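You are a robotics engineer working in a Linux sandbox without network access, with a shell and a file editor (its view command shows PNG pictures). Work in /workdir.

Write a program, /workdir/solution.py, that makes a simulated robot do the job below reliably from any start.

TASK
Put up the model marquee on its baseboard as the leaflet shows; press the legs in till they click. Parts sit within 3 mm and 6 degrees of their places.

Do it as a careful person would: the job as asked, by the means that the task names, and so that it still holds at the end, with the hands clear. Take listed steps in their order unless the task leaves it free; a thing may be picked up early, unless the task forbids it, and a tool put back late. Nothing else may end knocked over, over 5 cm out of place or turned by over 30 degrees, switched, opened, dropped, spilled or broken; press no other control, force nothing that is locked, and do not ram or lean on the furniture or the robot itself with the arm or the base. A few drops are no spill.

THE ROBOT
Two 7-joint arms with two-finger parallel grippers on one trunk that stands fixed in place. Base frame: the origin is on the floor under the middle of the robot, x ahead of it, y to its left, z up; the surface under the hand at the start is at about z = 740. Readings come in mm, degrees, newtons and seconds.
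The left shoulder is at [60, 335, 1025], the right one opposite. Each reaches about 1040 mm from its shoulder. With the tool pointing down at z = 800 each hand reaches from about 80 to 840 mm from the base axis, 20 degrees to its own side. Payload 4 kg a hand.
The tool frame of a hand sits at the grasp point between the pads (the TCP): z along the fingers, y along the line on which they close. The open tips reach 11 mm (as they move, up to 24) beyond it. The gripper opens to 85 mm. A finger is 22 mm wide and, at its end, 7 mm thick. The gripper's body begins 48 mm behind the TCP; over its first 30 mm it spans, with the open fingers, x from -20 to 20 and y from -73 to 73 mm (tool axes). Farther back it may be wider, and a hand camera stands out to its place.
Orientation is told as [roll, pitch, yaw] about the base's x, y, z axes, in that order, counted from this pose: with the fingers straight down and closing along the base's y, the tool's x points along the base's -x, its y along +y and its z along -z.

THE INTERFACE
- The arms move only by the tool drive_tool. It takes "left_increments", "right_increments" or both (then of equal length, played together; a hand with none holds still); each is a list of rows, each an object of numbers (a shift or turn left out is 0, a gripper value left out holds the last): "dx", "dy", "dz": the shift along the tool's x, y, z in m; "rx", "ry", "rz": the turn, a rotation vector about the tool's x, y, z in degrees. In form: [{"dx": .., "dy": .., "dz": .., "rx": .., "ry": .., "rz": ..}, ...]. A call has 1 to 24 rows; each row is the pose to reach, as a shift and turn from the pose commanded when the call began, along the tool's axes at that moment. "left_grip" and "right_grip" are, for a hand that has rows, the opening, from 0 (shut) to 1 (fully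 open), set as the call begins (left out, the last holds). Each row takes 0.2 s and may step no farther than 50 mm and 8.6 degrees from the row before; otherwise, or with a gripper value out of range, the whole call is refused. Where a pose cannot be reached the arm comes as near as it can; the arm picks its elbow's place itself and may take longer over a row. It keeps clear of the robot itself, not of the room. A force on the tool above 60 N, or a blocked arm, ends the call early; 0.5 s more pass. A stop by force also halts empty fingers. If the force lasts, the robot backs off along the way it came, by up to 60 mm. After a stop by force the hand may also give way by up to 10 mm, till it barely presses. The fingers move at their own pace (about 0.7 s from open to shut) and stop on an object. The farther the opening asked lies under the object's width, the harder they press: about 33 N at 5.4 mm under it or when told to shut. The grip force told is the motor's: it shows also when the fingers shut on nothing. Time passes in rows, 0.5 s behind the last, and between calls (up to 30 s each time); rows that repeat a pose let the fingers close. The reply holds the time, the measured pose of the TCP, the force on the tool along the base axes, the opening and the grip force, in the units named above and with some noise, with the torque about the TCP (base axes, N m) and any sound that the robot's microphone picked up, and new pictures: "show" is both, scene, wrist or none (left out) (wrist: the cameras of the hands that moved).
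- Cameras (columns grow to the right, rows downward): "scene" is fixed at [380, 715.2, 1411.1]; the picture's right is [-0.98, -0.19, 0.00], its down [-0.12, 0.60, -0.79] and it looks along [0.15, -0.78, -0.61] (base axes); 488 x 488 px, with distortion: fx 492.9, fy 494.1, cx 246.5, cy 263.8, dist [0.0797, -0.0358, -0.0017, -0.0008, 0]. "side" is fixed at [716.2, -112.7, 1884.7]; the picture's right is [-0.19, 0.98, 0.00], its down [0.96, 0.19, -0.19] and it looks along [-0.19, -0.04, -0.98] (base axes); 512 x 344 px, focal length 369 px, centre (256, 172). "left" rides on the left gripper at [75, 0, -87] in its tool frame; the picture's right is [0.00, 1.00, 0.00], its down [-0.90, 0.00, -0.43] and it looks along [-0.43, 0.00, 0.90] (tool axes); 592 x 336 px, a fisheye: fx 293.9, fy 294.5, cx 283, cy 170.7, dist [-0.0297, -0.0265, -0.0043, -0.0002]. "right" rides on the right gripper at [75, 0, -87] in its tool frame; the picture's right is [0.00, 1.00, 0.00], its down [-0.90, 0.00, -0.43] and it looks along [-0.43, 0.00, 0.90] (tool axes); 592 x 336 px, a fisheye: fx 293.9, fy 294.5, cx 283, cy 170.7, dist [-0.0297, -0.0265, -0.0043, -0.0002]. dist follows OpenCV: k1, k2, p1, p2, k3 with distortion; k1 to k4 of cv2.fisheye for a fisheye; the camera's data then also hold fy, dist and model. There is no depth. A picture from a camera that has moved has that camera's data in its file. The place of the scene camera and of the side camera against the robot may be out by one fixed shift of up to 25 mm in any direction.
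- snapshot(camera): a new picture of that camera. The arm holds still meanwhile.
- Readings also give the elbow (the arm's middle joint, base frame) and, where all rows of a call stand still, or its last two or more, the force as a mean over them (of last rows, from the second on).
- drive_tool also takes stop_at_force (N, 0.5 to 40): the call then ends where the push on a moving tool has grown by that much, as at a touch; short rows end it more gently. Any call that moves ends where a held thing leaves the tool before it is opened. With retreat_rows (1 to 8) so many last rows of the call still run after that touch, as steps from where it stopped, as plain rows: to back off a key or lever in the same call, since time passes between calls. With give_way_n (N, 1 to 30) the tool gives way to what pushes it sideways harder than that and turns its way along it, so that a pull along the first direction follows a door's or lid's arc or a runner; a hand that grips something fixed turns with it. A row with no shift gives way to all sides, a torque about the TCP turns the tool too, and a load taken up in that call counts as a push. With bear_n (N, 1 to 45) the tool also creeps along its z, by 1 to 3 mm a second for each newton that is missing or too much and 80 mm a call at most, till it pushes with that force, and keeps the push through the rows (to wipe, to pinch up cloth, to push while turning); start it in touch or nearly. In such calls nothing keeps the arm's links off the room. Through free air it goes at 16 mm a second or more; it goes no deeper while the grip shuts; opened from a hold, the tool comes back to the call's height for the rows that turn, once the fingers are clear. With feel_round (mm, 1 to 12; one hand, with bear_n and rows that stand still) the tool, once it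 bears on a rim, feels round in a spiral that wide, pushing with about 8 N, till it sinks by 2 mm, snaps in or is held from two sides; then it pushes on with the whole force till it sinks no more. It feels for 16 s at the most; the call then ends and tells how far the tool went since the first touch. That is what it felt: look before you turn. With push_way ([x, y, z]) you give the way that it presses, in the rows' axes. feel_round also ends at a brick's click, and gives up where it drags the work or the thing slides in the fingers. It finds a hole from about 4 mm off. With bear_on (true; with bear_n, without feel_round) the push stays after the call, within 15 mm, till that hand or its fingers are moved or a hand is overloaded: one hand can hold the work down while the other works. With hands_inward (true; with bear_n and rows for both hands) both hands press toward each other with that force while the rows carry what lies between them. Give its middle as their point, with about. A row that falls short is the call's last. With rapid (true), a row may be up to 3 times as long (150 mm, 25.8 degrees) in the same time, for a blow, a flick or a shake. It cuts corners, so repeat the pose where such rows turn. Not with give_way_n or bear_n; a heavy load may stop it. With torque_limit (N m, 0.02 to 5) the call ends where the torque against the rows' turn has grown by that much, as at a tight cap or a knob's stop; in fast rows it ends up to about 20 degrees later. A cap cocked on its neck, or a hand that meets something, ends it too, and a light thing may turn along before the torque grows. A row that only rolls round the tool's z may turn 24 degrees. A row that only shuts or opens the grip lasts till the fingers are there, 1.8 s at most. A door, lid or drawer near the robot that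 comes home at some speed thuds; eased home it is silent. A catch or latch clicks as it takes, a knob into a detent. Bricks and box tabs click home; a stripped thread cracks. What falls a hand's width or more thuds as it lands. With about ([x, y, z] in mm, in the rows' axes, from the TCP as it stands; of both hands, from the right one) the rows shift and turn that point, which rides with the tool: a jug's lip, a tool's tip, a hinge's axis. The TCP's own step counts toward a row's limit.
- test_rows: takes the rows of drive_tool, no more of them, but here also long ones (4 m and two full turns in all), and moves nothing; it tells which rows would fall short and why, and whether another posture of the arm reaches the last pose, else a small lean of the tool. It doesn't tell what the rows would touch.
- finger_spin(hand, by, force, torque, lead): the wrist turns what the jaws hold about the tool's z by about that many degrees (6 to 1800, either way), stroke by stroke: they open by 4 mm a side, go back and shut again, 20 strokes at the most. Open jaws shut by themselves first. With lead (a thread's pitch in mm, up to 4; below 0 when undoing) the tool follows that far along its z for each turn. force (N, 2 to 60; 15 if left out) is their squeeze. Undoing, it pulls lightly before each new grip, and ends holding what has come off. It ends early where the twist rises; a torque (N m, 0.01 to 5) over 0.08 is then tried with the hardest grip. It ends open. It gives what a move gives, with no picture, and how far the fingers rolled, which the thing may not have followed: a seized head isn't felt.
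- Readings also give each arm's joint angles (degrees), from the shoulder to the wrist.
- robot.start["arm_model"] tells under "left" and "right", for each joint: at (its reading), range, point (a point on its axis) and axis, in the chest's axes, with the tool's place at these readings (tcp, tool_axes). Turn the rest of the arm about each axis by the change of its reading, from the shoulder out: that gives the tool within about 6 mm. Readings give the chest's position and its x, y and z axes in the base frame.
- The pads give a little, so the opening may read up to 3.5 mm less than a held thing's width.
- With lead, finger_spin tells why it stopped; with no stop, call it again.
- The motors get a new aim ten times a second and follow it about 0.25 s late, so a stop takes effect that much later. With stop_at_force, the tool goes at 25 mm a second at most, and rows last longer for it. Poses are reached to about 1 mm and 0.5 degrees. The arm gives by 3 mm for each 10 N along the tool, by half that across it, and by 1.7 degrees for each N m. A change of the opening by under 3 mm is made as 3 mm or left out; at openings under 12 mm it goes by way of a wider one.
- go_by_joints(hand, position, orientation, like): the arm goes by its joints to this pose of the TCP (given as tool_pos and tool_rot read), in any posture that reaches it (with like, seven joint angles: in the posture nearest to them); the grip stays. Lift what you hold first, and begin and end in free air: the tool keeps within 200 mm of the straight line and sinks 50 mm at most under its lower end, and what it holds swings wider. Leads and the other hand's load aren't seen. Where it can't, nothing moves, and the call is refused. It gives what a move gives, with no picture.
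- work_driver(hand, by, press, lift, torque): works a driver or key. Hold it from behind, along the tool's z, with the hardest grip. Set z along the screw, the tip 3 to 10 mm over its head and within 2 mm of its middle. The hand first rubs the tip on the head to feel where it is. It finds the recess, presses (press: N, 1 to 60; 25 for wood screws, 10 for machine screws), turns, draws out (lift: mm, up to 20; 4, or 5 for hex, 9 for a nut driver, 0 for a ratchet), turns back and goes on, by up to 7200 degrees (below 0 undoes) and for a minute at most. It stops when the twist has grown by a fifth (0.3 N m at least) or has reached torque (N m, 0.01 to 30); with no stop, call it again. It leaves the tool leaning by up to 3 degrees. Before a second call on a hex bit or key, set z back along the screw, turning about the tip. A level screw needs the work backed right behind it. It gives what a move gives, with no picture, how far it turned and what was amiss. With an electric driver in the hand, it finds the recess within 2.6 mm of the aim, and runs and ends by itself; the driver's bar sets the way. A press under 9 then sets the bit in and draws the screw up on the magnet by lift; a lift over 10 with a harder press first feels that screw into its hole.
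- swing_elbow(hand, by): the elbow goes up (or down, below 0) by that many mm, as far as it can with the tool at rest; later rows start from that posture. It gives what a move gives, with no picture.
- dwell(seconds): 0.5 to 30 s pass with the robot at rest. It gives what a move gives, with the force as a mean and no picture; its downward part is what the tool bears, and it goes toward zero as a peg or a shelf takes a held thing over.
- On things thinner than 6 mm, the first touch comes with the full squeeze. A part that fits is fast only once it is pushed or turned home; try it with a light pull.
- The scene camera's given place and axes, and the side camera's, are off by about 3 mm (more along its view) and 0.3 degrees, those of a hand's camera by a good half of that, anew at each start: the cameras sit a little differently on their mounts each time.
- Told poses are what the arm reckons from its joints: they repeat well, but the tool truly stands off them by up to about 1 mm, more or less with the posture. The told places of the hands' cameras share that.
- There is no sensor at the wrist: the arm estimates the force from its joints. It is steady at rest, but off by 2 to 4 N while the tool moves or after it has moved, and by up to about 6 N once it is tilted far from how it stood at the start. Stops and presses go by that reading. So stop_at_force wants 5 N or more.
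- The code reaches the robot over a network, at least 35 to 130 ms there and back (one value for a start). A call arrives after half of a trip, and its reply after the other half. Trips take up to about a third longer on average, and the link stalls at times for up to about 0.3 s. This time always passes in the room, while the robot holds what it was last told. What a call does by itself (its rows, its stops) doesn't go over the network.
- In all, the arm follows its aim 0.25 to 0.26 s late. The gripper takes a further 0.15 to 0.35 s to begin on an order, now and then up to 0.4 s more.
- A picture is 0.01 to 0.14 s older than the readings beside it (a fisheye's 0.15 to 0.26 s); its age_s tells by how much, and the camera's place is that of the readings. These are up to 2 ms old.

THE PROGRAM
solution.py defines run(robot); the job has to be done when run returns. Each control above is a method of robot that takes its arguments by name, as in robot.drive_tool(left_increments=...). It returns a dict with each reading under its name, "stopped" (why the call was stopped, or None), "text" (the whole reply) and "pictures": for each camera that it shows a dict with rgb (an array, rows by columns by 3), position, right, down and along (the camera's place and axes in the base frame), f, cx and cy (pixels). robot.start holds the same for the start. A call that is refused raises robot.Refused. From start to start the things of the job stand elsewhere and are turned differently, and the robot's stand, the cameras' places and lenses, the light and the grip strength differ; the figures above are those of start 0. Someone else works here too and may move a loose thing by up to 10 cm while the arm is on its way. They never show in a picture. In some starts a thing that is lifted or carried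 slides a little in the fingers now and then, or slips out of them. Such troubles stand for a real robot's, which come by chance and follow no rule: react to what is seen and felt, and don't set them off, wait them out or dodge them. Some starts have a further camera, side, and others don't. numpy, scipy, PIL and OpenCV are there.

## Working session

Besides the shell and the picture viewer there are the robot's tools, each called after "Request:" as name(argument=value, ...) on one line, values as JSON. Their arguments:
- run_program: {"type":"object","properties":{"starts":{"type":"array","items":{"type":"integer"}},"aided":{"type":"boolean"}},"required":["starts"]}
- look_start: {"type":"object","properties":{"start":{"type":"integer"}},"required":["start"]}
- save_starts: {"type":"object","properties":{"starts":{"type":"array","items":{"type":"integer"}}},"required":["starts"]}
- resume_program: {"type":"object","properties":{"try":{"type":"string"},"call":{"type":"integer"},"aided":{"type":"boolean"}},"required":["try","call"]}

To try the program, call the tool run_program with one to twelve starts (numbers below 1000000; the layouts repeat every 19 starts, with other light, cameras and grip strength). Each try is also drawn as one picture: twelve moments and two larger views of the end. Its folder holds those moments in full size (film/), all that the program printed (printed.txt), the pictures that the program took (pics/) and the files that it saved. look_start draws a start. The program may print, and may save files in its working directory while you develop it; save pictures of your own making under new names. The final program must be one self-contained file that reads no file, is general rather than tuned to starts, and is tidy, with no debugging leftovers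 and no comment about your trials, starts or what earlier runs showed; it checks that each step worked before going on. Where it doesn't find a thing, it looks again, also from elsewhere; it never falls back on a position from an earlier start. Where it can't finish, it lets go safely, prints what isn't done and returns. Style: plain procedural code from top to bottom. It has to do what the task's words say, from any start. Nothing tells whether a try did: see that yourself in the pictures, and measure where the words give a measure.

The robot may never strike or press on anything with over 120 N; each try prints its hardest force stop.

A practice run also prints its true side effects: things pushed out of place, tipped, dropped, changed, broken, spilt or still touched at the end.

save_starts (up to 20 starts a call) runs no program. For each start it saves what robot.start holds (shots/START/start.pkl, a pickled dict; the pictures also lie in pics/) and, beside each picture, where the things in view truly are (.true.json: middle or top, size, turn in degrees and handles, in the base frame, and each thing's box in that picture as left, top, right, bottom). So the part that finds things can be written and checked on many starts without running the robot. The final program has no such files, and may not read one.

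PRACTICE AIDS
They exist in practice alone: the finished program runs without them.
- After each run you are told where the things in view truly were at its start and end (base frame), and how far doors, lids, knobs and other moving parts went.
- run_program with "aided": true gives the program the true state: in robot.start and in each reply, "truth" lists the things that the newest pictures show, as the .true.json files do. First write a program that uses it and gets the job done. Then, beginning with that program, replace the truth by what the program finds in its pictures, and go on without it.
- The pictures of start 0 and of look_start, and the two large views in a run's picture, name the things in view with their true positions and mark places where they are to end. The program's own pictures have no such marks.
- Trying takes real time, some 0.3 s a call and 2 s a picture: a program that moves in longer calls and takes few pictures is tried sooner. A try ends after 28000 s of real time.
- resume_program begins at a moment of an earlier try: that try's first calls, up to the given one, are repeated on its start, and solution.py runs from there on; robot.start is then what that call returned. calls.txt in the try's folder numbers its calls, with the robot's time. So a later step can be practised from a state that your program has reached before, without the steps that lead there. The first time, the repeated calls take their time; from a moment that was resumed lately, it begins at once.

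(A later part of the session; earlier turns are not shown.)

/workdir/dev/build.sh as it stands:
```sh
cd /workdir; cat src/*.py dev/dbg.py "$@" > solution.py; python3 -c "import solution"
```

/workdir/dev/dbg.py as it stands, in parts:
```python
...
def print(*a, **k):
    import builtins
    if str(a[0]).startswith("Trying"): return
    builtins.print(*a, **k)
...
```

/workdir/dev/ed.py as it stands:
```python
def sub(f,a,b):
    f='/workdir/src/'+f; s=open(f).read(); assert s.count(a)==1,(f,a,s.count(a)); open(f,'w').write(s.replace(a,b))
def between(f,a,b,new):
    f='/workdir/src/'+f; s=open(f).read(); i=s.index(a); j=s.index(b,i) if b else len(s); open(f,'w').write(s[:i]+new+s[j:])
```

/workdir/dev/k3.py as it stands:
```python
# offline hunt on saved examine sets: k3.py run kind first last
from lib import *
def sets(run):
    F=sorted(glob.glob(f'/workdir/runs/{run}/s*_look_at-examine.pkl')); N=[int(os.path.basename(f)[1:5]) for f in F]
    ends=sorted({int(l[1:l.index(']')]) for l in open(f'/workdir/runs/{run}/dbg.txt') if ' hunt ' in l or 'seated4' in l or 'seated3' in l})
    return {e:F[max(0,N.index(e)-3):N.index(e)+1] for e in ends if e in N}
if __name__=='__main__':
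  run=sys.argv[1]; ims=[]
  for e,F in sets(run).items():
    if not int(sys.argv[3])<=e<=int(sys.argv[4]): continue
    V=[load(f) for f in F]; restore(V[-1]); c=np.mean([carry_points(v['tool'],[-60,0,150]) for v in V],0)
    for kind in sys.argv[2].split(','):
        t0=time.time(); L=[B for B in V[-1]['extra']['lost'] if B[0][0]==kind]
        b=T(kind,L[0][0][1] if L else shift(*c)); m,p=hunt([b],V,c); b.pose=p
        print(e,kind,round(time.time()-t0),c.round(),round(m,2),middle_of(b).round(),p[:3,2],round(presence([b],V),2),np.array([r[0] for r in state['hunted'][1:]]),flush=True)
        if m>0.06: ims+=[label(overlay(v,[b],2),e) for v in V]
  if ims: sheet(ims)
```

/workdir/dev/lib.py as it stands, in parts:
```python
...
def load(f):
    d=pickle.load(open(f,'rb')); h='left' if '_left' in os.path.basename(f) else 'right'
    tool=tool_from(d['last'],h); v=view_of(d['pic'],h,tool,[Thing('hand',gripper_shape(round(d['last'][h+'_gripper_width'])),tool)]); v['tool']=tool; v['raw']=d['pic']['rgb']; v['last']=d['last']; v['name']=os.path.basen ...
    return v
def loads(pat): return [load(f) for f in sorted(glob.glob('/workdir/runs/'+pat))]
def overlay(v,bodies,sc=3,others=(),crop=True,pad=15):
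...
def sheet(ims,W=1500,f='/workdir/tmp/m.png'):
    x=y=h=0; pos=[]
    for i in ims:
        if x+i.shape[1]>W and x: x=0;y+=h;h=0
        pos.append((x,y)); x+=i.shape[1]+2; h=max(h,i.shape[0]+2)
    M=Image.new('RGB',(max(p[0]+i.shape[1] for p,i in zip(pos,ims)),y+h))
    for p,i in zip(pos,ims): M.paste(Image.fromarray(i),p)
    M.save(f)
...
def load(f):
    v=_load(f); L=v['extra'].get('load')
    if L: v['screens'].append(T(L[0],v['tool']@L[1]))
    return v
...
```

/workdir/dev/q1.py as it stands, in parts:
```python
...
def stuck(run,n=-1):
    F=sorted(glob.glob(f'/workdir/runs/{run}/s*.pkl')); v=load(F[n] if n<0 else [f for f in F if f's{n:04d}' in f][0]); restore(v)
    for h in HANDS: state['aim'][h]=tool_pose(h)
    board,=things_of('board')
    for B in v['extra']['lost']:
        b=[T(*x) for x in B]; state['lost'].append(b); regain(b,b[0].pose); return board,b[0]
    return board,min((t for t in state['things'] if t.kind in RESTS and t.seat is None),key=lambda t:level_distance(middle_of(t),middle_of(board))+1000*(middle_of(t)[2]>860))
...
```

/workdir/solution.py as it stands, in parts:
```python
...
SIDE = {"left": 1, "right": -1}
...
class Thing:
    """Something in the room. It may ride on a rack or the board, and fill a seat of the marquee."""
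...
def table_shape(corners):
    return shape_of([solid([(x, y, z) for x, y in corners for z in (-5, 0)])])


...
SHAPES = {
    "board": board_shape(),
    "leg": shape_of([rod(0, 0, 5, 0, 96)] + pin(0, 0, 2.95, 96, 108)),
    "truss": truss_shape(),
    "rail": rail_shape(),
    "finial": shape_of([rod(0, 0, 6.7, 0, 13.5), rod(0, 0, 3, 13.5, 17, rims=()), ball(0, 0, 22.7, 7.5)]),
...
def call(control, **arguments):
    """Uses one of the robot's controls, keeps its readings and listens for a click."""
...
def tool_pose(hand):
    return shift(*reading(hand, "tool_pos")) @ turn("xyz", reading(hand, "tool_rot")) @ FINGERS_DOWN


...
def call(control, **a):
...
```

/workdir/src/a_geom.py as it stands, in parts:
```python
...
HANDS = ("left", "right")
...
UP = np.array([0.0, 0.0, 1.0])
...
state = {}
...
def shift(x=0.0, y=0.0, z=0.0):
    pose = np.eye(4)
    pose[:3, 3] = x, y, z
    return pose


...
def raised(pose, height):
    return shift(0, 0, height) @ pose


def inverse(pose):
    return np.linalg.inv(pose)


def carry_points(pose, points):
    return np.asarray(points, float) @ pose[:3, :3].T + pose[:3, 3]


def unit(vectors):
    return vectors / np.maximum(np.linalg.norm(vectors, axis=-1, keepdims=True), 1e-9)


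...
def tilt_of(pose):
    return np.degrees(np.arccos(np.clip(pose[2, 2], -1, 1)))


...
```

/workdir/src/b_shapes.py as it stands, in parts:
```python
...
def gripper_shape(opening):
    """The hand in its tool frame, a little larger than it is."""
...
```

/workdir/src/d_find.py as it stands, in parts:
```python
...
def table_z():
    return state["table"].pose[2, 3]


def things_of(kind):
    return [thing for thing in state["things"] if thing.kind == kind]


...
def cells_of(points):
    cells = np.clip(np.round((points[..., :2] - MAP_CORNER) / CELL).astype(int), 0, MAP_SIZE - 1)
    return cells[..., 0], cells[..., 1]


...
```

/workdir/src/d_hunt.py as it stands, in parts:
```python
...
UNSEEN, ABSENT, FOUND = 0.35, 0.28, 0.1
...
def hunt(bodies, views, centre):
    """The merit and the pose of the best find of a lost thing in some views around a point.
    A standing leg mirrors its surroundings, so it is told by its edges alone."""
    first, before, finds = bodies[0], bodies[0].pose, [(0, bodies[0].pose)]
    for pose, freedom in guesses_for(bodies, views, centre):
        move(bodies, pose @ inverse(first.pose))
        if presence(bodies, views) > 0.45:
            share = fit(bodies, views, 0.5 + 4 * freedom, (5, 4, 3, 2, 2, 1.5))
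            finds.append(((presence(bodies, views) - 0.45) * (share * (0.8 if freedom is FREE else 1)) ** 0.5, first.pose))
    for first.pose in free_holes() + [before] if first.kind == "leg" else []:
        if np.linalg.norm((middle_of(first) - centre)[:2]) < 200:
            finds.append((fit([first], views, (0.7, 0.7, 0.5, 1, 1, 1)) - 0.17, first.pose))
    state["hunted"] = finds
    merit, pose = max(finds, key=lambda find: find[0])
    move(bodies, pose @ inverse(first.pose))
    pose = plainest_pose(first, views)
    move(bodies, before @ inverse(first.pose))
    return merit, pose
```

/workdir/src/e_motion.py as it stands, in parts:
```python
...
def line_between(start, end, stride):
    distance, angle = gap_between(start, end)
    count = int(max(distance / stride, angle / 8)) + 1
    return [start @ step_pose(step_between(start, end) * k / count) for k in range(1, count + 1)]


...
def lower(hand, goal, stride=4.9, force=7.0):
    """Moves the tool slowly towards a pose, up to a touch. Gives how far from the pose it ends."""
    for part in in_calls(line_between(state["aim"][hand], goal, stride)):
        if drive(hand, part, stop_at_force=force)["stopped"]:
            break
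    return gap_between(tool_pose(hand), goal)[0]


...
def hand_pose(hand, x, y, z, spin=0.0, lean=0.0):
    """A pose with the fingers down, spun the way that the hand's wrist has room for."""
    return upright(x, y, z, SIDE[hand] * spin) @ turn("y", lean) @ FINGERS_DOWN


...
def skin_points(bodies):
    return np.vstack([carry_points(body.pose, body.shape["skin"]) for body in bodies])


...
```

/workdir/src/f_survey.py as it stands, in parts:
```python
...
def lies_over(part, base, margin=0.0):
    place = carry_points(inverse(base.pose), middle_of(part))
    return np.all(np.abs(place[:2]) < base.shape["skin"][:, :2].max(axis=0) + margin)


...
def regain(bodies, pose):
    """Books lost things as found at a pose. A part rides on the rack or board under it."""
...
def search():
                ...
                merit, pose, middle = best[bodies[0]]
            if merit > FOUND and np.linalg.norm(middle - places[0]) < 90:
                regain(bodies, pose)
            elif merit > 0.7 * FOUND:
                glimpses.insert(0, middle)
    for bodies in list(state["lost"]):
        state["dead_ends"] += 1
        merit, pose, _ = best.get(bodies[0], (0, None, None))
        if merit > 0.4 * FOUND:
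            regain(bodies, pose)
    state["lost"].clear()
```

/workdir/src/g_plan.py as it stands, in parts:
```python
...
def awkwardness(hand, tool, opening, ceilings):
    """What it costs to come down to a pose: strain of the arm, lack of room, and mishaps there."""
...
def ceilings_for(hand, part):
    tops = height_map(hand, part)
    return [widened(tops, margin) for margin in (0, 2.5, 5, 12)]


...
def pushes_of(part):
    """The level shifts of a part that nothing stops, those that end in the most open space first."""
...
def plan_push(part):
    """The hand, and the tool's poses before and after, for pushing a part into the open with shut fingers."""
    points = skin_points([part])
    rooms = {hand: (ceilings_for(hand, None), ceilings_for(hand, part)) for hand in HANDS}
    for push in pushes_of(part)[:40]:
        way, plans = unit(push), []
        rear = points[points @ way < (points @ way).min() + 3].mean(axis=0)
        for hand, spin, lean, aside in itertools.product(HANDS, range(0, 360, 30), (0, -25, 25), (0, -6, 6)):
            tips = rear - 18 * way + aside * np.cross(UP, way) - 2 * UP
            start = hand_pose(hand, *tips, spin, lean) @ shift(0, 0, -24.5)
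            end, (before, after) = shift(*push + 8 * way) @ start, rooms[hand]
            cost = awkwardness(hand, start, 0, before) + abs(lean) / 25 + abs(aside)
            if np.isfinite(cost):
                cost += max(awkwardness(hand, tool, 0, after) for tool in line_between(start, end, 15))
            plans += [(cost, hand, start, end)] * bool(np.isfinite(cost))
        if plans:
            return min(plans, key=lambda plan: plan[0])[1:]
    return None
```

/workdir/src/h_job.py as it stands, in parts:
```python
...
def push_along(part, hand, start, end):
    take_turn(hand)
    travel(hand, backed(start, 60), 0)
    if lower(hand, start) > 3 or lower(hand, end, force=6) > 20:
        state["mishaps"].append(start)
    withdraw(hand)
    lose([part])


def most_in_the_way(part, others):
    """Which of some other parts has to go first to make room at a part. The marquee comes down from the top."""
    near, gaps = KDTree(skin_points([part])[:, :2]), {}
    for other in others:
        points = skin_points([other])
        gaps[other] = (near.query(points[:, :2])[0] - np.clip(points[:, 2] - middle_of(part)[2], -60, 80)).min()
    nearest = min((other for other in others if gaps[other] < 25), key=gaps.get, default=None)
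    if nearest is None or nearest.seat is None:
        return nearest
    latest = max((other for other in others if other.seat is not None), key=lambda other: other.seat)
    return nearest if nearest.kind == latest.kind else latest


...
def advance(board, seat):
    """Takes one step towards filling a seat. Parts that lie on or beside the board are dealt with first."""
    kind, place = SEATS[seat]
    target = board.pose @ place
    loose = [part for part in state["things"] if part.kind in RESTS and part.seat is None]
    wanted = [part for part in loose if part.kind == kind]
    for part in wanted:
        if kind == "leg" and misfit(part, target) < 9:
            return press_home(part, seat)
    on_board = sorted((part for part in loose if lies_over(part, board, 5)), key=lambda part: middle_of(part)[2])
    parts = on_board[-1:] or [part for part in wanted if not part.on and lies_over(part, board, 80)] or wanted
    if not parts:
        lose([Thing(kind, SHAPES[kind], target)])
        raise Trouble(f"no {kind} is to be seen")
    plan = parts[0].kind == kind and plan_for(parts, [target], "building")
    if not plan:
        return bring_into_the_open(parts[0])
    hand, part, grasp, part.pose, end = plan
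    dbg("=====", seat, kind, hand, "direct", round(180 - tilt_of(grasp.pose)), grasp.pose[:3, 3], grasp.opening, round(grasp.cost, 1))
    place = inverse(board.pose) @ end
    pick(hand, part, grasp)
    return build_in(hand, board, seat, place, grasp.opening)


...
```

```bash
cd /workdir; cat dev/q1.py dev/lib.py | head -120; ls runs/012_start45 | tail -30; tail -20 runs/012_start45/dbg.txt
```

```text
from lib import *
def stuck(run,n=-1):
    F=sorted(glob.glob(f'/workdir/runs/{run}/s*.pkl')); v=load(F[n] if n<0 else [f for f in F if f's{n:04d}' in f][0]); restore(v)
    for h in HANDS: state['aim'][h]=tool_pose(h)
    board,=things_of('board')
    for B in v['extra']['lost']:
        b=[T(*x) for x in B]; state['lost'].append(b); regain(b,b[0].pose); return board,b[0]
    return board,min((t for t in state['things'] if t.kind in RESTS and t.seat is None),key=lambda t:level_distance(middle_of(t),middle_of(board))+1000*(middle_of(t)[2]>860))
if __name__=='__main__':
  for s in sys.argv[2:]:
    board,part=stuck(f'{sys.argv[1]}_start{s}'); t0=time.time()
    print(s,part.kind,middle_of(part),part.pose[:3,2],len(grasps_of(part.kind)),round(time.time()-t0)); seat=open_seats()[0]
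    for name,poses,uses in [('direct',[board.pose@SEATS[seat][1]],['building'])]+[(k,p,['building','moving']) for k,p in enumerate(resting_poses(part))]:
        t0=time.time(); plan=plan_for([part],poses,*uses)
        print('   ',name,round(time.time()-t0),plan and (plan[0],plan[2].pose[:3,3],plan[2].width,plan[2].opening,round(plan[2].cost,1),round(180-tilt_of(plan[3]@plan[2].pose)),round(180-tilt_of(plan[4]@plan[2].pose))),flush=True)
import glob,pickle,sys,json,os,time
for _f in sorted(glob.glob('/workdir/src/*.py')): exec(compile(open(_f).read(),_f,'exec'))
from PIL import Image
np.set_printoptions(precision=2,suppress=True,linewidth=200)
state.update(mount={h:np.eye(4) for h in HANDS},things=[],table=Thing('table',table_shape([(200,-700),(200,700),(1000,700),(1000,-700)]),shift(0,0,740)),lost=[],mishaps=[],aim=dict.fromkeys(HANDS),load=dict.fromkeys(HANDS),shoulder={h:np.array([60,335*SIDE[h],1025.]) for h in HANDS})
def T(kind,pose): return Thing(kind,SHAPES[kind],pose)
def tool_from(r,h): return shift(*r[h+'_tool_pos'])@turn('xyz',r[h+'_tool_rot'])@FINGERS_DOWN
def load(f):
    d=pickle.load(open(f,'rb')); h='left' if '_left' in os.path.basename(f) else 'right'
    tool=tool_from(d['last'],h); v=view_of(d['pic'],h,tool,[Thing('hand',gripper_shape(round(d['last'][h+'_gripper_width'])),tool)]); v['tool']=tool; v['raw']=d['pic']['rgb']; v['last']=d['last']; v['name']=os.path.basename(f); v['extra']=d; v['dir']=os.path.dirname(f)
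    return v
def loads(pat): return [load(f) for f in sorted(glob.glob('/workdir/runs/'+pat))]
def overlay(v,bodies,sc=3,others=(),crop=True,pad=15):
    im=cv2.resize(np.ascontiguousarray(v['raw']),None,fx=sc,fy=sc,interpolation=cv2.INTER_CUBIC)
    allp=[]
    for b in bodies:
        _,px,_=seen_edges(v,[b]); allp.append(px)
        for p in px: cv2.circle(im,tuple(np.round(((p+.5)*sc-.5)*16).astype(int)),12,(255,0,255),-1,cv2.LINE_AA,4)
    allp=np.vstack(allp)
    if crop and len(allp):
        lo=np.maximum(allp.min(0)-pad,0)*sc; hi=(allp.max(0)+pad)*sc
        im=im[int(lo[1]):int(hi[1]),int(lo[0]):int(hi[0])]
    return im
def sheet(ims,W=1500,f='/workdir/tmp/m.png'):
    x=y=h=0; pos=[]
    for i in ims:
        if x+i.shape[1]>W and x: x=0;y+=h;h=0
        pos.append((x,y)); x+=i.shape[1]+2; h=max(h,i.shape[0]+2)
    M=Image.new('RGB',(max(p[0]+i.shape[1] for p,i in zip(pos,ims)),y+h))
    for p,i in zip(pos,ims): M.paste(Image.fromarray(i),p)
    M.save(f)
def rectify(v,T,xs,ys,sc=6,grid=10):
    X,Y=np.meshgrid(np.arange(xs[0],xs[1],1/sc),np.arange(ys[1],ys[0],-1/sc))
    px=project(v,carry_points(T,np.stack([X,Y,0*X],-1)))
    im=cv2.remap(v['raw'],px.astype(np.float32),None,cv2.INTER_CUBIC)
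    if grid:
      for x in range(int(np.ceil(xs[0]/grid))*grid,xs[1],grid):
        for y in range(int(np.ceil(ys[0]/grid))*grid,ys[1],grid):
            cv2.drawMarker(im,(int((x-xs[0])*sc),int((ys[1]-y)*sc)),(255,0,255) if x and y else (0,0,255),cv2.MARKER_CROSS,5)
    return im
NOM=shift(75,0,-87.7)@turn('y',-25.5)@turn('z',90)
def truth(s):
    th={}
    for f in glob.glob(f'/workdir/shots/{s%19}/pics/*.true.json'):
        for t in json.load(open(f))['things']: th[(t['name'],tuple(t['centre']))]=t
    out={}
    for t in th.values():
        k={'model baseboard':'board','roof truss':'truss','roof rail':'rail','ball finial':'finial','striped roof bay':'bay','marquee leg':'leg'}[t['name']]
        out.setdefault(k,[]).append(upright(*t['centre'][:2],t['foot_top_z'][0],t['yaw']+90*(k=='truss')))
    for k in('truss','rail'):
        out[k+' rack']=[upright(*np.mean([p[:2,3] for p in out[k]],0),740,yaw_of(out[k][0]))]
    P=np.array([p[:2,3] for p in out['leg']]); D=np.linalg.norm(P[:,None]-P,axis=2); i,j=np.unravel_index(D.argmax(),D.shape)
    out['leg rack']=[upright(*(P[i]+P[j])/2,740,yaw_of(out['leg'][0]))]
    return out
def restore(v):
    d=v['extra']; state['mount']={h:m.copy() for h,m in d['mount'].items()}; state['table'].pose=shift(0,0,d['table'])
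    if os.path.exists(v['dir']+'/palettes.pk'): state['palettes']=pickle.load(open(v['dir']+'/palettes.pk','rb'))
    if len(d.get('outline',())): state['table'].shape=table_shape(d['outline'])
    state['things']=[T(b['kind'],b['pose']) for b in d['world']]
    for t,b in zip(state['things'],d['world']):
        t.seat=b['seat']; t.on=things_of(b['on'])[0] if b['on'] else None
    state['readings']=d['last']
_load=load
def load(f):
    v=_load(f); L=v['extra'].get('load')
    if L: v['screens'].append(T(L[0],v['tool']@L[1]))
    return v
def label(im,t):
    im=np.ascontiguousarray(im); cv2.putText(im,str(t),(3,13),cv2.FONT_HERSHEY_SIMPLEX,0.45,(255,255,0),1,cv2.LINE_AA); return im
NAMES={'model baseboard':'board','roof truss':'truss','roof rail':'rail','ball finial':'finial','striped roof bay':'bay','marquee leg':'leg'}
MID={'leg':54,'truss':42,'rail':5,'finial':15,'bay':40,'board':17}
def true_near(d,kind,pose):
    c=carry_points(pose,[0,0,MID[kind]]); L=[t for t in (d['truth'] or []) if NAMES.get(t['name'])==kind]
    if not L: return None,None
    t=min(L,key=lambda t:np.linalg.norm(np.array(t['centre'])-c)); return t,np.array(t['centre'])-c

def dbg(*a): print(*a)
s0051_left_look_at-examine.pkl
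s0054_left_look_at-examine.pkl
s0056_left_look_at-examine.pkl
s0058_left_look_at-examine.pkl
s0060_left_look_at-examine.pkl
s0062_left_grip-pick.pkl
s0064_left_grip-pick.pkl
s0068_left_insert-build_in.pkl
s0075_left_build_in-advance.pkl
s0077_left_grip-pick.pkl
s0079_left_grip-pick.pkl
s0083_left_insert-build_in.pkl
s0090_left_build_in-advance.pkl
s0095_right_grip-pick.pkl
s0097_right_grip-pick.pkl
s0101_right_insert-build_in.pkl
s0108_right_build_in-advance.pkl
s0110_right_grip-pick.pkl
s0112_right_grip-pick.pkl
s0116_right_insert-build_in.pkl
s0123_right_build_in-advance.pkl
s0125_right_grip-pick.pkl
s0127_right_grip-pick.pkl
s0131_right_insert-build_in.pkl
s0138_right_build_in-advance.pkl
s0143_left_look_at-examine.pkl
s0145_left_look_at-examine.pkl
s0147_left_look_at-examine.pkl
s0149_left_look_at-examine.pkl
solution.py
[113] width 9.5
[116] locate board 0.53 0.54 0.53 [-0.29 -0.15  0.09 -0.07 -0.01 -0.01]
[116] loadA 0.5 0.5 [ 1.17 -1.8  -0.31] 9.5
[116] loadB 0.5 0.51 [-1.09  0.9  -1.58] 9.5
[118] short 4.1 [ 0.1 -0.5  2.1] stopped in row 11
[119] pressed 18 -2.6 [-4.5 -6.3 27.3] True
[123] locate board 0.51 0.61 0.67 [-0.09 -0.06 -0.34 -0.05  0.03 -0.07]
[123] ===== 4 leg right direct 0 [ 0.  0. 92.] 27 0.0 382
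[125] locate leg rack 0.7 0.97 0.38 [-0.02 -0.52 -0.12 -0.03 -0.02 -0.02]
[127] close 0.51 [-0.45  0.06 -0.01 -0.01  0.    0.01]
[128] width 9.5
[131] locate board 0.55 0.73 0.75 [-0.15  0.19  0.45 -0.1   0.15 -0.02]
[131] loadA 0.48 0.49 [ 1.74 -1.92 -0.16] 9.5
[131] loadB 0.49 0.48 [-0.16  1.03 -0.8 ] 9.5
[133] short 2.0 [-1.2 -1.1  6.4] None
[134] pressed 18 -6.4 [-5.1 -5.5 24.6] True
[138] locate board 0.57 0.78 0.82 [ 0.14 -0.04 -0.31 -0.01  0.01 -0.02]
[138] TROUBLE no hand can get at the leg
[149] hunt leg 0.23 [746.42  58.96 747.76] [-0.03  1.    0.04] [746.04  53.12 784.62]
[149] TROUBLE no hand can get at the leg
```

```bash
cd /workdir/dev; OMP_NUM_THREADS=1 timeout 550 python3 q2.py 012 45
```

```text
45 leg [746.04  53.12 745.59] [-0.05  1.   -0.01]
    push 6 108 None
    other None
    detour 88 None
```

```bash
cd /workdir/dev; cat > q5.py <<'E'
from q1 import *
board,part=stuck('012_start45')
lf,=things_of('leaflet')
print(lf.pose, carry_points(inverse(lf.pose),skin_points([part])).min(0),carry_points(inverse(lf.pose),skin_points([part])).max(0))
print(board.pose, carry_points(inverse(board.pose),skin_points([part])).min(0),carry_points(inverse(board.pose),skin_points([part])).max(0))
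V=loads('012_start45/s014*')
sheet([overlay(v,[part,lf],2,crop=False) for v in V],2400)
E
OMP_NUM_THREADS=1 python3 q5.py
```

```text
[[ -0.06   1.     0.   746.4 ]
 [ -1.    -0.06  -0.   -64.45]
 [ -0.    -0.     1.   739.98]
 [  0.     0.     0.     1.  ]] [-170.98  -17.65    0.05] [-63.11   3.13  11.23]
[[  0.05   1.     0.   548.09]
 [ -1.     0.05  -0.   -25.61]
 [ -0.    -0.     1.   740.21]
 [  0.     0.     0.     1.  ]] [-122.7   196.56    0.02] [-14.66 206.7   11.48]
```

View /workdir/tmp/m.png

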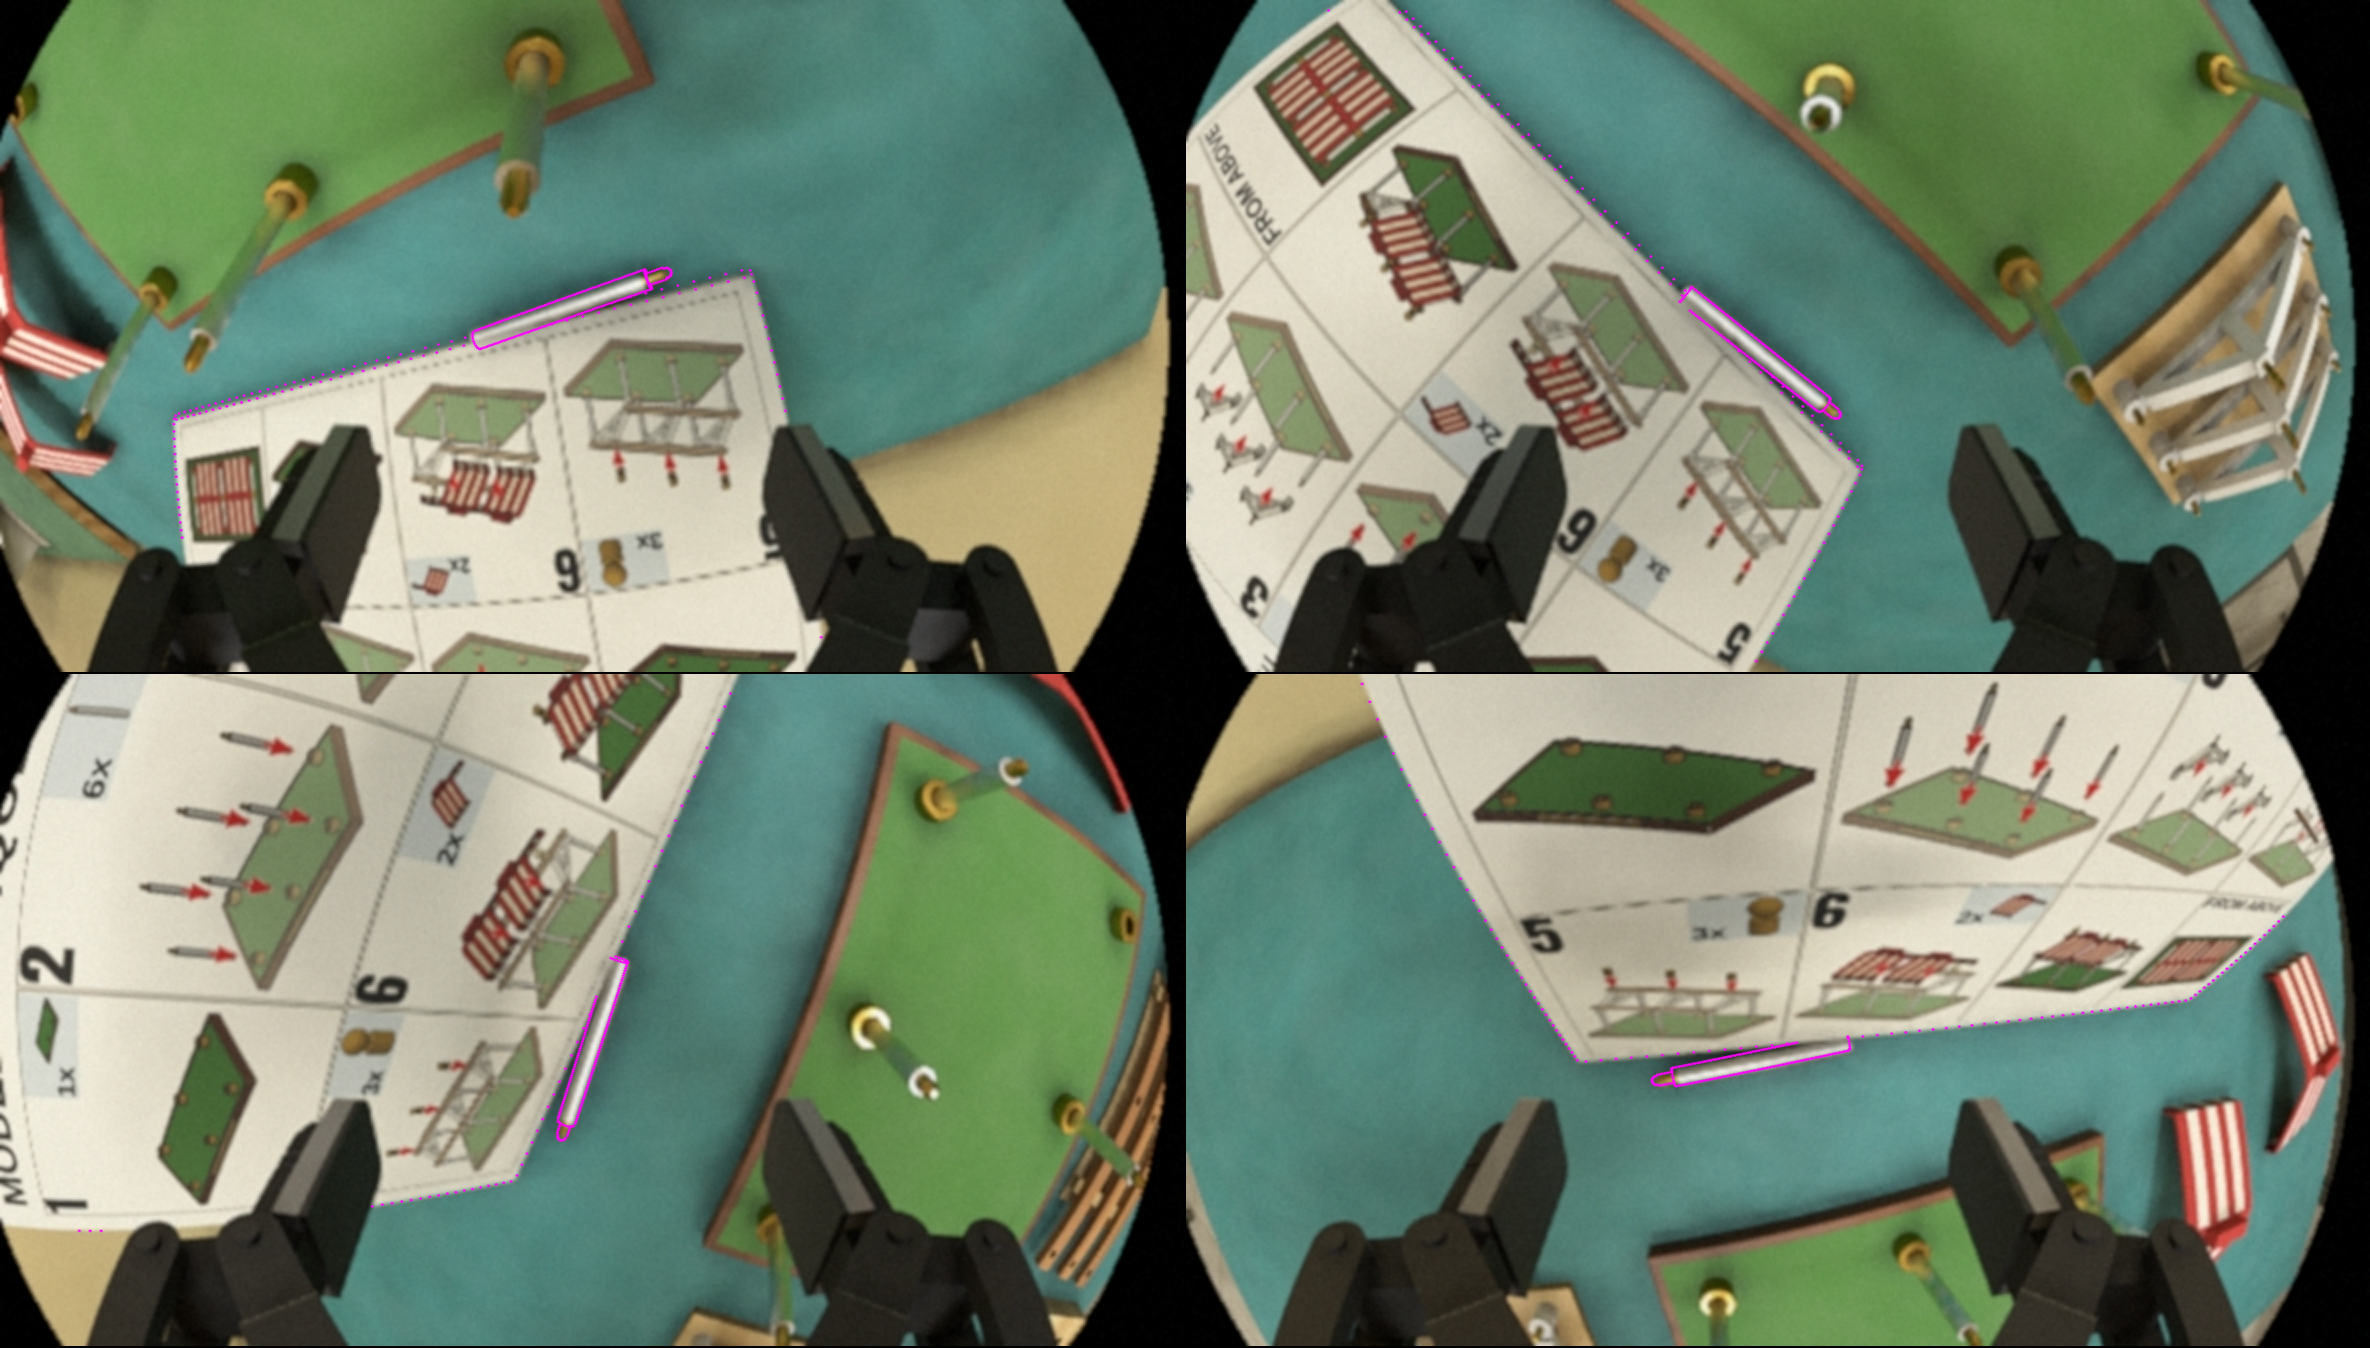

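```bash
cd /workdir/dev; python3 - <<'E'
from ed import *
sub('g_plan.py',"(0, -25, 25), (0, -6, 6)):","(0, -25, 25), (0, -6, 6, -12, 12)):")
sub('d_hunt.py','    state["hunted"] = finds\n','')
sub('f_survey.py','''        if merit > 0.4 * FOUND:
            regain(bodies, pose)
    state["lost"].clear()''','''        if merit > 0.85 * FOUND:
            regain(bodies, pose)
    state["lost"].clear()''')
sub('h_job.py','''    nearest = min((other for other in others if gaps[other] < 25), key=gaps.get, default=None)
''','''    close = [other for other in others if gaps[other] < 25]
    nearest = min([other for other in close if other.seat is None] or close, key=gaps.get, default=None)
''')
sub('h_job.py','''    parts = on_board[-1:] or [part for part in wanted if not part.on and lies_over(part, board, 80)] or wanted
''','''    strays = [part for part in wanted if not part.on and (tilt_of(part.pose) > 20 or lies_over(part, board, 80))]
    parts = on_board[-1:] or strays or wanted
''')
E
grep -n "hunted" *.py | head; cat > q6.py <<'E'
from q1 import *
board,part=stuck('012_start45'); t0=time.time()
print(np.array(pushes_of(part)[:40]).round())
p=plan_push(part); print(time.time()-t0,p)
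E
OMP_NUM_THREADS=1 python3 q6.py; python3 st.py '01[02]_*' | grep -E "^\('(close|locate|width)"
```

```text
k3.py:15:        print(e,kind,round(time.time()-t0),c.round(),round(m,2),middle_of(b).round(),p[:3,2],round(presence([b],V),2),np.array([r[0] for r in state['hunted'][1:]]),flush=True)
[[-49.  34.   0.]
 [-51.  31.   0.]
 [-48.  37.   0.]
 [-53.  29.   0.]
 [-46.  39.   0.]
 [-54.  26.   0.]
 [-55.  23.   0.]
 [-44.  41.   0.]
 [-57.  20.   0.]
 [-41.  44.   0.]
 [-58.  17.   0.]
 [-39.  46.   0.]
 [-58.  14.   0.]
 [-59.  11.   0.]
 [-37.  48.   0.]
 [-59.   8.   0.]
 [-60.   5.   0.]
 [-34.  49.   0.]
 [-60.   2.   0.]
 [-60.  -2.   0.]
 [-60.  -5.   0.]
 [-31.  51.   0.]
 [-59.  -8.   0.]
 [-59. -11.   0.]
 [-58. -14.   0.]
 [-58. -17.   0.]
 [-57. -20.   0.]
 [-55. -23.   0.]
 [-54. -26.   0.]
 [-53. -29.   0.]
 [-29.  53.   0.]
 [-51. -31.   0.]
 [-49. -34.   0.]
 [-48. -37.   0.]
 [-46. -39.   0.]
 [-26.  54.   0.]
 [-44. -41.   0.]
 [-41. -44.   0.]
 [-23.  55.   0.]
 [-39. -46.   0.]]
8.716882944107056 None
('close', 'bay') 44 mean [ 0.67 -0.12  0.11 -0.02  0.02  0.02 -0.07] sd [0.12 0.27 0.31 0.14 0.17 0.04 0.33] min0 0.03
('close', 'finial') 61 mean [ 0.44 -0.19  0.04  0.03 -0.   -0.    0.02] sd [0.11 0.38 0.34 0.12 0.13 0.01 0.15] min0 0.0
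('close', 'leg') 126 mean [ 0.44 -0.13  0.02 -0.02 -0.   -0.01 -0.01] sd [0.07 0.29 0.26 0.12 0.05 0.06 0.12] min0 0.25
('close', 'rail') 70 mean [ 0.65 -0.14  0.07  0.    0.    0.01 -0.  ] sd [0.1  0.3  0.28 0.11 0.02 0.02 0.07] min0 0.17
('close', 'truss') 61 mean [ 0.63 -0.1   0.09  0.01  0.01  0.   -0.02] sd [0.03 0.28 0.27 0.1  0.04 0.02 0.08] min0 0.53
('locate', 'bay') 89 mean [ 0.56  0.72  0.66  0.22 -0.03 -0.06  0.03  0.02  0.03] sd [0.09 0.2  0.26 0.72 0.85 0.77 0.08 0.1  0.51] min0 0.07
('locate', 'finial') 128 mean [ 0.44  0.84  0.77  0.02 -0.12 -0.07  0.   -0.02  0.06] sd [0.08 0.16 0.2  0.82 1.15 0.37 0.14 0.21 0.87] min0 0.0
('locate', 'leg') 295 mean [ 0.58  0.78  0.59  0.02 -0.   -0.04 -0.01  0.01 -0.02] sd [0.09 0.15 0.19 0.53 0.63 0.63 0.1  0.08 0.16] min0 0.25
('locate', 'rail') 158 mean [ 0.49  0.78  0.73  0.03 -0.01 -0.04 -0.01 -0.01  0.02] sd [0.08 0.11 0.13 0.61 0.67 0.41 0.08 0.11 0.24] min0 0.27
('locate', 'truss') 137 mean [ 0.57  0.81  0.82 -0.05  0.09 -0.06 -0.01 -0.   -0.01] sd [0.07 0.12 0.09 0.6  0.53 0.49 0.08 0.09 0.07] min0 0.36
('width', 'bay') 44 mean [13.24] sd [3.18] min0 0.0
('width', 'finial') 61 mean [15.54] sd [3.85] min0 0.0
('width', 'leg') 126 mean [9.64] sd [0.9] min0 5.9
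('width', 'rail') 70 mean [12.92] sd [0.4] min0 9.9
('width', 'truss') 61 mean [12.08] sd [0.2] min0 11.8
```

```bash
cd /workdir/dev; python3 - <<'E'
from ed import *
between('g_plan.py','def plan_push(part):',None,'''def plan_push(part):
    """The hand, and the tool's poses before and after, for pushing a part into the open with shut fingers."""
    points = skin_points([part])
    rooms = {hand: (ceilings_for(hand, None), ceilings_for(hand, part)) for hand in HANDS}
    for push in pushes_of(part):
        way, plans = unit(push), []
        behind = points[points @ way < (points @ way).min() + 3].mean(axis=0) - 18 * way - 2 * UP
        places = behind + np.outer((0, -6, 6, -12, 12), np.cross(UP, way))
        places = places[rooms["left"][0][2][cells_of(places)] < behind[2]]
        for tips, hand, spin, lean in itertools.product(places, HANDS, range(0, 360, 30), (0, -25, 25)):
            start = hand_pose(hand, *tips, spin, lean) @ shift(0, 0, -24.5)
            end, (before, after) = shift(*push + 8 * way) @ start, rooms[hand]
            lift = max(0, table_z() + 1.5 - carry_points(start, gripper_shape(0)["skin"])[:, 2].min())
            start, end = raised(start, lift), raised(end, lift)
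            cost = awkwardness(hand, start, 0, before) + abs(lean) / 25 + np.linalg.norm(tips - behind)
            if np.isfinite(cost):
                cost += max(awkwardness(hand, tool, 0, after) for tool in line_between(start, end, 15))
            if np.isfinite(cost):
                plans.append((cost, hand, start, end))
        if plans:
            return min(plans, key=lambda plan: plan[0])[1:]
    return None


''')
E
sed -i "s/,np.array(\[r\[0\] for r in state\['hunted'\]\[1:\]\])//" k3.py
cat > q6.py <<'E'
from q1 import *
board,part=stuck('012_start45'); t0=time.time()
p=plan_push(part); print(time.time()-t0,p)
E
OMP_NUM_THREADS=1 python3 q6.py
```

```text
0.4673590660095215 ('right', array([[  0.45,   0.87,   0.21, 742.63],
       [  0.78,  -0.5 ,   0.37, 117.75],
       [  0.42,   0.  ,  -0.91, 768.38],
       [  0.  ,   0.  ,   0.  ,   1.  ]]), array([[  0.45,   0.87,   0.21, 695.82],
       [  0.78,  -0.5 ,   0.37,  68.42],
       [  0.42,   0.  ,  -0.91, 768.38],
       [  0.  ,   0.  ,   0.  ,   1.  ]]))
```

```bash
cd /workdir; tail -5 runs/012_start45/calls.txt; cat > dev/mkresume.py <<'E'
import sys,pickle,glob,base64,zlib,numpy as np
run,n=sys.argv[1],int(sys.argv[2])
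d=pickle.load(open(glob.glob(f'/workdir/runs/{run}/s{n:04d}*.pkl')[0],'rb'))
pal=pickle.load(open(f'/workdir/runs/{run}/palettes.pk','rb')); pal[pal<1e-8]=0
e={k:d[k] for k in('world','mount','table','outline','lost')}; e['pal']=pal
blob=base64.b64encode(zlib.compress(pickle.dumps(e))).decode()
open('/workdir/dev/resume.py','w').write(f'''
import base64 as _b64, zlib as _z
_E = _pk.loads(_z.decompress(_b64.b64decode("{blob}")))
_run = run
def run(robot):
    robot.start.setdefault("arm_model", {{h: {{"point": [0, [60, 335 * SIDE[h], 0]]}} for h in HANDS}})
    robot.start.setdefault("chest position", [0, 0, 1025])
    _run(robot)
def take_stock():
    call("dwell", seconds=0.5)
    state["mount"] = _E["mount"]; state["palettes"] = _E["pal"]
    state["table"].pose = shift(0, 0, _E["table"]); state["table"].shape = table_shape(_E["outline"])
    state["things"] = [Thing(b["kind"], SHAPES[b["kind"]], b["pose"]) for b in _E["world"]]
    for t, b in zip(state["things"], _E["world"]):
        t.seat = b["seat"]; t.on = things_of(b["on"])[0] if b["on"] else None
        if t.kind == "leg" and t.seat is not None: state["pressed"].add(t.seat)
    state["lost"] = [[Thing(k, SHAPES[k], p) for k, p in B] for B in _E["lost"]]
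    for h in HANDS: state["aim"][h] = tool_pose(h)
''')
E
python3 dev/mkresume.py 012_start45 143; bash dev/build.sh dev/resume.py; wc solution.py; sed -n 136,142p runs/012_start45/calls.txt
```

```text
145 355.1 s snapshot
146 358.6 s drive_tool
147 358.7 s snapshot
148 362.1 s drive_tool
149 362.1 s snapshot
  1867  10980 232018 solution.py
136 306.4 s drive_tool
137 308.6 s drive_tool
138 308.6 s snapshot
139 343.0 s drive_tool
140 347.3 s drive_tool
141 350.5 s drive_tool
142 351.7 s drive_tool
```

Request:
resume_program(try="012_start45", call=138, aided=true)

```text
start 45: the program ran to its end; ended at 1188 s after 197 calls; force stops 0; side effects: none; picture: runs/013_start45/film.png
truly, at the start (base frame, mm): model baseboard middle [548.0, -25.0, 757.0], turned -87.0 degrees; roof truss middle [529.0, 309.0, 792.0], turned -87.0 degrees; roof truss middle [531.0, 254.0, 792.0], turned -87.0 degrees; roof truss middle [534.0, 200.0, 792.0], turned -87.0 degrees; roof rail middle [334.0, -56.0, 760.0], turned -94.0 degrees; roof rail middle [367.0, -59.0, 760.0], turned -94.0 degrees; roof rail middle [400.0, -61.0, 760.0], turned -94.0 degrees; ball finial middle [363.0, -363.0, 755.0], turned -14.0 degrees; ball finial middle [347.0, -235.0, 755.0], turned 102.0 degrees; ball finial middle [333.0, -435.0, 755.0], turned -140.0 degrees; striped roof bay middle [564.0, -277.0, 780.0], turned 82.0 degrees; striped roof bay middle [658.0, -460.0, 780.0], turned -82.0 degrees; marquee leg middle [362.0, 222.0, 800.0], turned -89.0 degrees; marquee leg middle [363.0, 172.0, 800.0], turned -89.0 degrees; marquee leg middle [364.0, 122.0, 800.0], turned -89.0 degrees; marquee leg middle [312.0, 221.0, 800.0], turned -89.0 degrees
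truly, at the end (base frame, mm): model baseboard middle [548.0, -25.0, 757.0], turned -87.0 degrees; roof truss middle [529.0, 309.0, 792.0], turned -87.0 degrees; roof truss middle [531.0, 254.0, 792.0], turned -87.0 degrees; roof truss middle [534.0, 200.0, 792.0], turned -87.0 degrees; roof rail middle [334.0, -56.0, 760.0], turned -94.0 degrees; roof rail middle [367.0, -59.0, 760.0], turned -94.0 degrees; roof rail middle [400.0, -61.0, 760.0], turned -94.0 degrees; ball finial middle [363.0, -363.0, 755.0], turned -14.0 degrees; ball finial middle [347.0, -235.0, 755.0], turned 102.0 degrees; ball finial middle [333.0, -435.0, 755.0], turned -140.0 degrees; striped roof bay middle [564.0, -277.0, 780.0], turned 82.0 degrees; striped roof bay middle [658.0, -460.0, 780.0], turned -82.0 degrees; marquee leg middle [746.0, 52.0, 745.0], turned 1.0 degrees; marquee leg middle [629.0, -136.0, 812.0], turned -132.0 degrees; marquee leg middle [618.0, 93.0, 812.0], turned -57.0 degrees; marquee leg middle [468.0, 86.0, 812.0], turned -102.0 degrees
Not done. Parts not in place: leg x 1, truss x 3, rail x 3, finial x 3, bay x 2
```

```bash
cd /workdir; cat runs/013_start45/dbg.txt | cut -c1-200 | head -30; grep -n "push_along" runs/013_start45/log.txt | head -12 | cut -c1-330
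```

```text
[12] hunt leg 0.23 [746.7   59.28 746.81] [-0.03  1.    0.02] [746.04  53.12 784.62]
[12] ===== - leg left detour push [749.48 143.26 768.38] [702.67  93.93 768.38] 295
[25] hunt leg 0.22 [746.48  51.76 745.77] [-0.03  1.    0.  ] [746.7   59.28 787.85]
[25] ===== - leg right detour push [741.59 116.69 768.38] [700.2   62.74 768.38] 417
[43] hunt leg 0.22 [746.6   51.23 748.2 ] [ 0.03 -1.   -0.03] [746.48  51.76 789.47]
[43] ===== - leg left detour push [740.49 135.77 768.38] [708.05  76.01 768.38] 540
[56] hunt leg 0.23 [746.69  51.46 747.59] [ 0.03 -1.   -0.03] [746.6   51.23 789.32]
[56] ===== - leg right detour push [742.03 118.14 768.38] [706.5   60.16 768.38] 646
[72] hunt leg 0.22 [746.62  51.56 747.96] [ 0.03 -1.   -0.04] [746.69  51.46 788.85]
[72] ===== - leg right detour push [742.   118.22 769.09] [706.47  60.24 769.09] 766
[90] hunt leg 0.22 [746.74  50.9  747.94] [ 0.03 -1.   -0.04] [746.62  51.56 789.28]
[90] ===== - leg right detour push [741.93 117.56 769.26] [706.4   59.58 769.26] 899
[106] hunt leg 0.24 [746.69  51.29 747.75] [ 0.03 -1.   -0.05] [746.74  50.9  789.32]
[106] ===== - leg right detour push [743.17 117.95 769.67] [704.65  61.91 769.67] 1024
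[122] hunt leg 0.24 [746.73  51.23 747.5 ] [ 0.03 -1.   -0.04] [746.69  51.29 788.5 ]
[122] ===== - leg right detour push [743.23 117.9  769.53] [704.71  61.86 769.53] 1142
[140] hunt leg 0.24 [746.78  50.87 747.51] [ 0.03 -1.   -0.04] [746.73  51.23 788.43]
[140] ===== - leg right detour push [741.91 117.53 769.08] [706.38  59.55 769.08] 1260
[156] hunt leg 0.23 [746.49  51.38 747.98] [ 0.04 -1.   -0.04] [746.78  50.87 788.88]
[156] ===== - leg right detour push [742.92 118.06 769.07] [704.4   62.02 769.07] 1382
[172] hunt leg 0.22 [746.76  51.57 747.53] [ 0.03 -1.   -0.04] [746.49  51.38 789.2 ]
[172] ===== - leg right detour push [741.96 118.24 768.7 ] [706.43  60.26 768.7 ] 1515
[190] hunt leg 0.22 [746.66  51.48 747.83] [ 0.03 -1.   -0.04] [746.76  51.57 789.05]
[190] ===== - leg right detour push [741.89 118.16 768.57] [706.36  60.18 768.57] 1638
10:14 t=371.4 lower<push_along l n=13 [749.3, 143.5, 768.0] [0.1, 25.1, 89.9] F=[0.1, 0.7, -1.4] w=0.0 J=[ -9  81 -60  38  36  71  72] 
11:15 t=374.8 lower<push_along l n=14 [702.1, 94.4, 767.8] [0.1, 25.0, 89.9] F=[0.3, 0.5, -1.9] w=0.0 J=[-10  76 -58  54  36  61  63] 
21:29 t=438.9 lower<push_along r n=13 [741.2, 117.2, 768.2] [0.0, 24.8, -119.8] F=[0.6, -1.5, 2.8] w=0.0 J=[ 22  75 -26  34  14  52  29] 
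22:30 t=442.3 lower<push_along r n=14 [699.9, 62.8, 768.7] [0.1, 24.8, -119.8] F=[1.0, 0.2, 0.4] w=0.0 J=[ 15  66 -28  59  16  38  27] 
33:45 t=509.6 lower<push_along l n=13 [740.7, 135.5, 768.0] [-0.1, 25.1, 119.9] F=[1.0, 1.2, -0.5] w=0.0 J=[-10  67 -40  65  25  41  40] 
34:46 t=512.9 lower<push_along l n=14 [708.3, 76.1, 768.7] [-0.2, 25.1, 119.9] F=[0.3, -1.0, -0.6] w=0.0 J=[ -4  64 -39  71  27  36  31] 
44:60 t=578.4 lower<push_along r n=13 [741.7, 118.6, 768.8] [0.0, 24.9, -119.9] F=[0.7, -0.9, 0.8] w=0.0 J=[ 22  75 -26  34  14  51  29] 
45:61 t=581.8 lower<push_along r n=14 [706.7, 60.2, 768.1] [0.0, 25.0, -119.9] F=[0.2, 0.3, 0.5] w=0.0 J=[ 14  67 -28  57  17  39  27] 
56:76 t=649.9 lower<push_along r n=13 [742.0, 117.9, 768.2] [-0.2, 24.9, -120.2] F=[0.1, 0.2, 2.3] w=0.0 J=[ 22  76 -28  34  16  52  28] 
57:77 t=653.2 lower<push_along r n=14 [706.6, 60.2, 768.9] [-0.1, 25.0, -120.2] F=[0.2, 0.5, 0.6] w=0.0 J=[ 14  67 -29  58  18  39  26] 
70:94 t=729.0 lower<push_along r n=13 [741.7, 117.9, 768.7] [-0.1, 24.8, -120.1] F=[0.5, -0.3, 3.3] w=0.0 J=[ 22  76 -28  34  16  52  28] 
71:95 t=732.4 lower<push_along r n=14 [706.2, 59.6, 769.3] [-0.1, 24.9, -120.1] F=[2.1, -0.4, 1.0] w=0.0 J=[ 14  67 -30  57  19  39  26] 
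```

```bash
cd /workdir/dev; python3 - <<'E'
from ed import *
between('g_plan.py','def plan_push(part):',None,'''def plan_push(part):
    """The hand, and the tool's poses before and after, for pushing a part into the open with shut fingers."""
    points, fingers, plans = skin_points([part]), gripper_shape(0), []
    rooms = {hand: (ceilings_for(hand, None), ceilings_for(hand, part)) for hand in HANDS}
    for (rank, push), aside in itertools.product(enumerate(pushes_of(part)), (0, -4, 4, -8, 8)):
        way, basic = unit(push), rank / 40 + abs(aside) / 2
        rear = points[points @ way < (points @ way).min() + 6].mean(axis=0)
        tips = rear - 22 * way + aside * np.cross(UP, way) - 2 * UP
        if rooms["left"][0][2][cells_of(tips)] > tips[2] or any(plan[0] < basic for plan in plans):
            continue
        for hand, spin, lean in itertools.product(HANDS, range(0, 360, 30), (0, -25, 25)):
            start = hand_pose(hand, *tips, spin, lean) @ shift(0, 0, -24.5)
            start = raised(start, max(0, table_z() + 1.5 - carry_points(start, fingers["skin"])[:, 2].min()))
            end, (before, after) = shift(*push + 8 * way) @ start, rooms[hand]
            overlap = np.abs(np.cross(UP, way) @ start[:3, :2]) @ (11, 7) - abs(aside)
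            cost = basic + awkwardness(hand, start, 0, before) + abs(lean) / 25 if overlap > 2.5 else np.inf
            if np.isfinite(cost):
                cost += max(awkwardness(hand, tool, 0, after) for tool in line_between(start, end, 15))
            if np.isfinite(cost):
                plans.append((cost, hand, start, end))
    return min(plans, key=lambda plan: plan[0])[1:] if plans else None


''')
sub('h_job.py','''    if lower(hand, start) > 3 or lower(hand, end, force=6) > 20:
        state["mishaps"].append(start)
''','''    if lower(hand, start) < 3:
        lower(hand, end, force=6)
    state["mishaps"].append(start)
''')
E
OMP_NUM_THREADS=1 python3 q6.py
```

```text
3.5187275409698486 ('left', array([[  0.45,  -0.87,   0.21, 738.42],
       [ -0.78,  -0.5 ,  -0.37, 135.9 ],
       [  0.42,   0.  ,  -0.91, 768.38],
       [  0.  ,   0.  ,   0.  ,   1.  ]]), array([[  0.45,  -0.87,   0.21, 726.03],
       [ -0.78,  -0.5 ,  -0.37,  69.04],
       [  0.42,   0.  ,  -0.91, 768.38],
       [  0.  ,   0.  ,   0.  ,   1.  ]]))
```

```bash
cd /workdir; echo '
_adv = advance
def advance(board, seat):
    if seat > 5: raise SystemExit("legs done")
    return _adv(board, seat)
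_LIMIT[0]=900' > dev/stop6.py; bash dev/build.sh dev/resume.py dev/stop6.py
```

```text
(no output)
```

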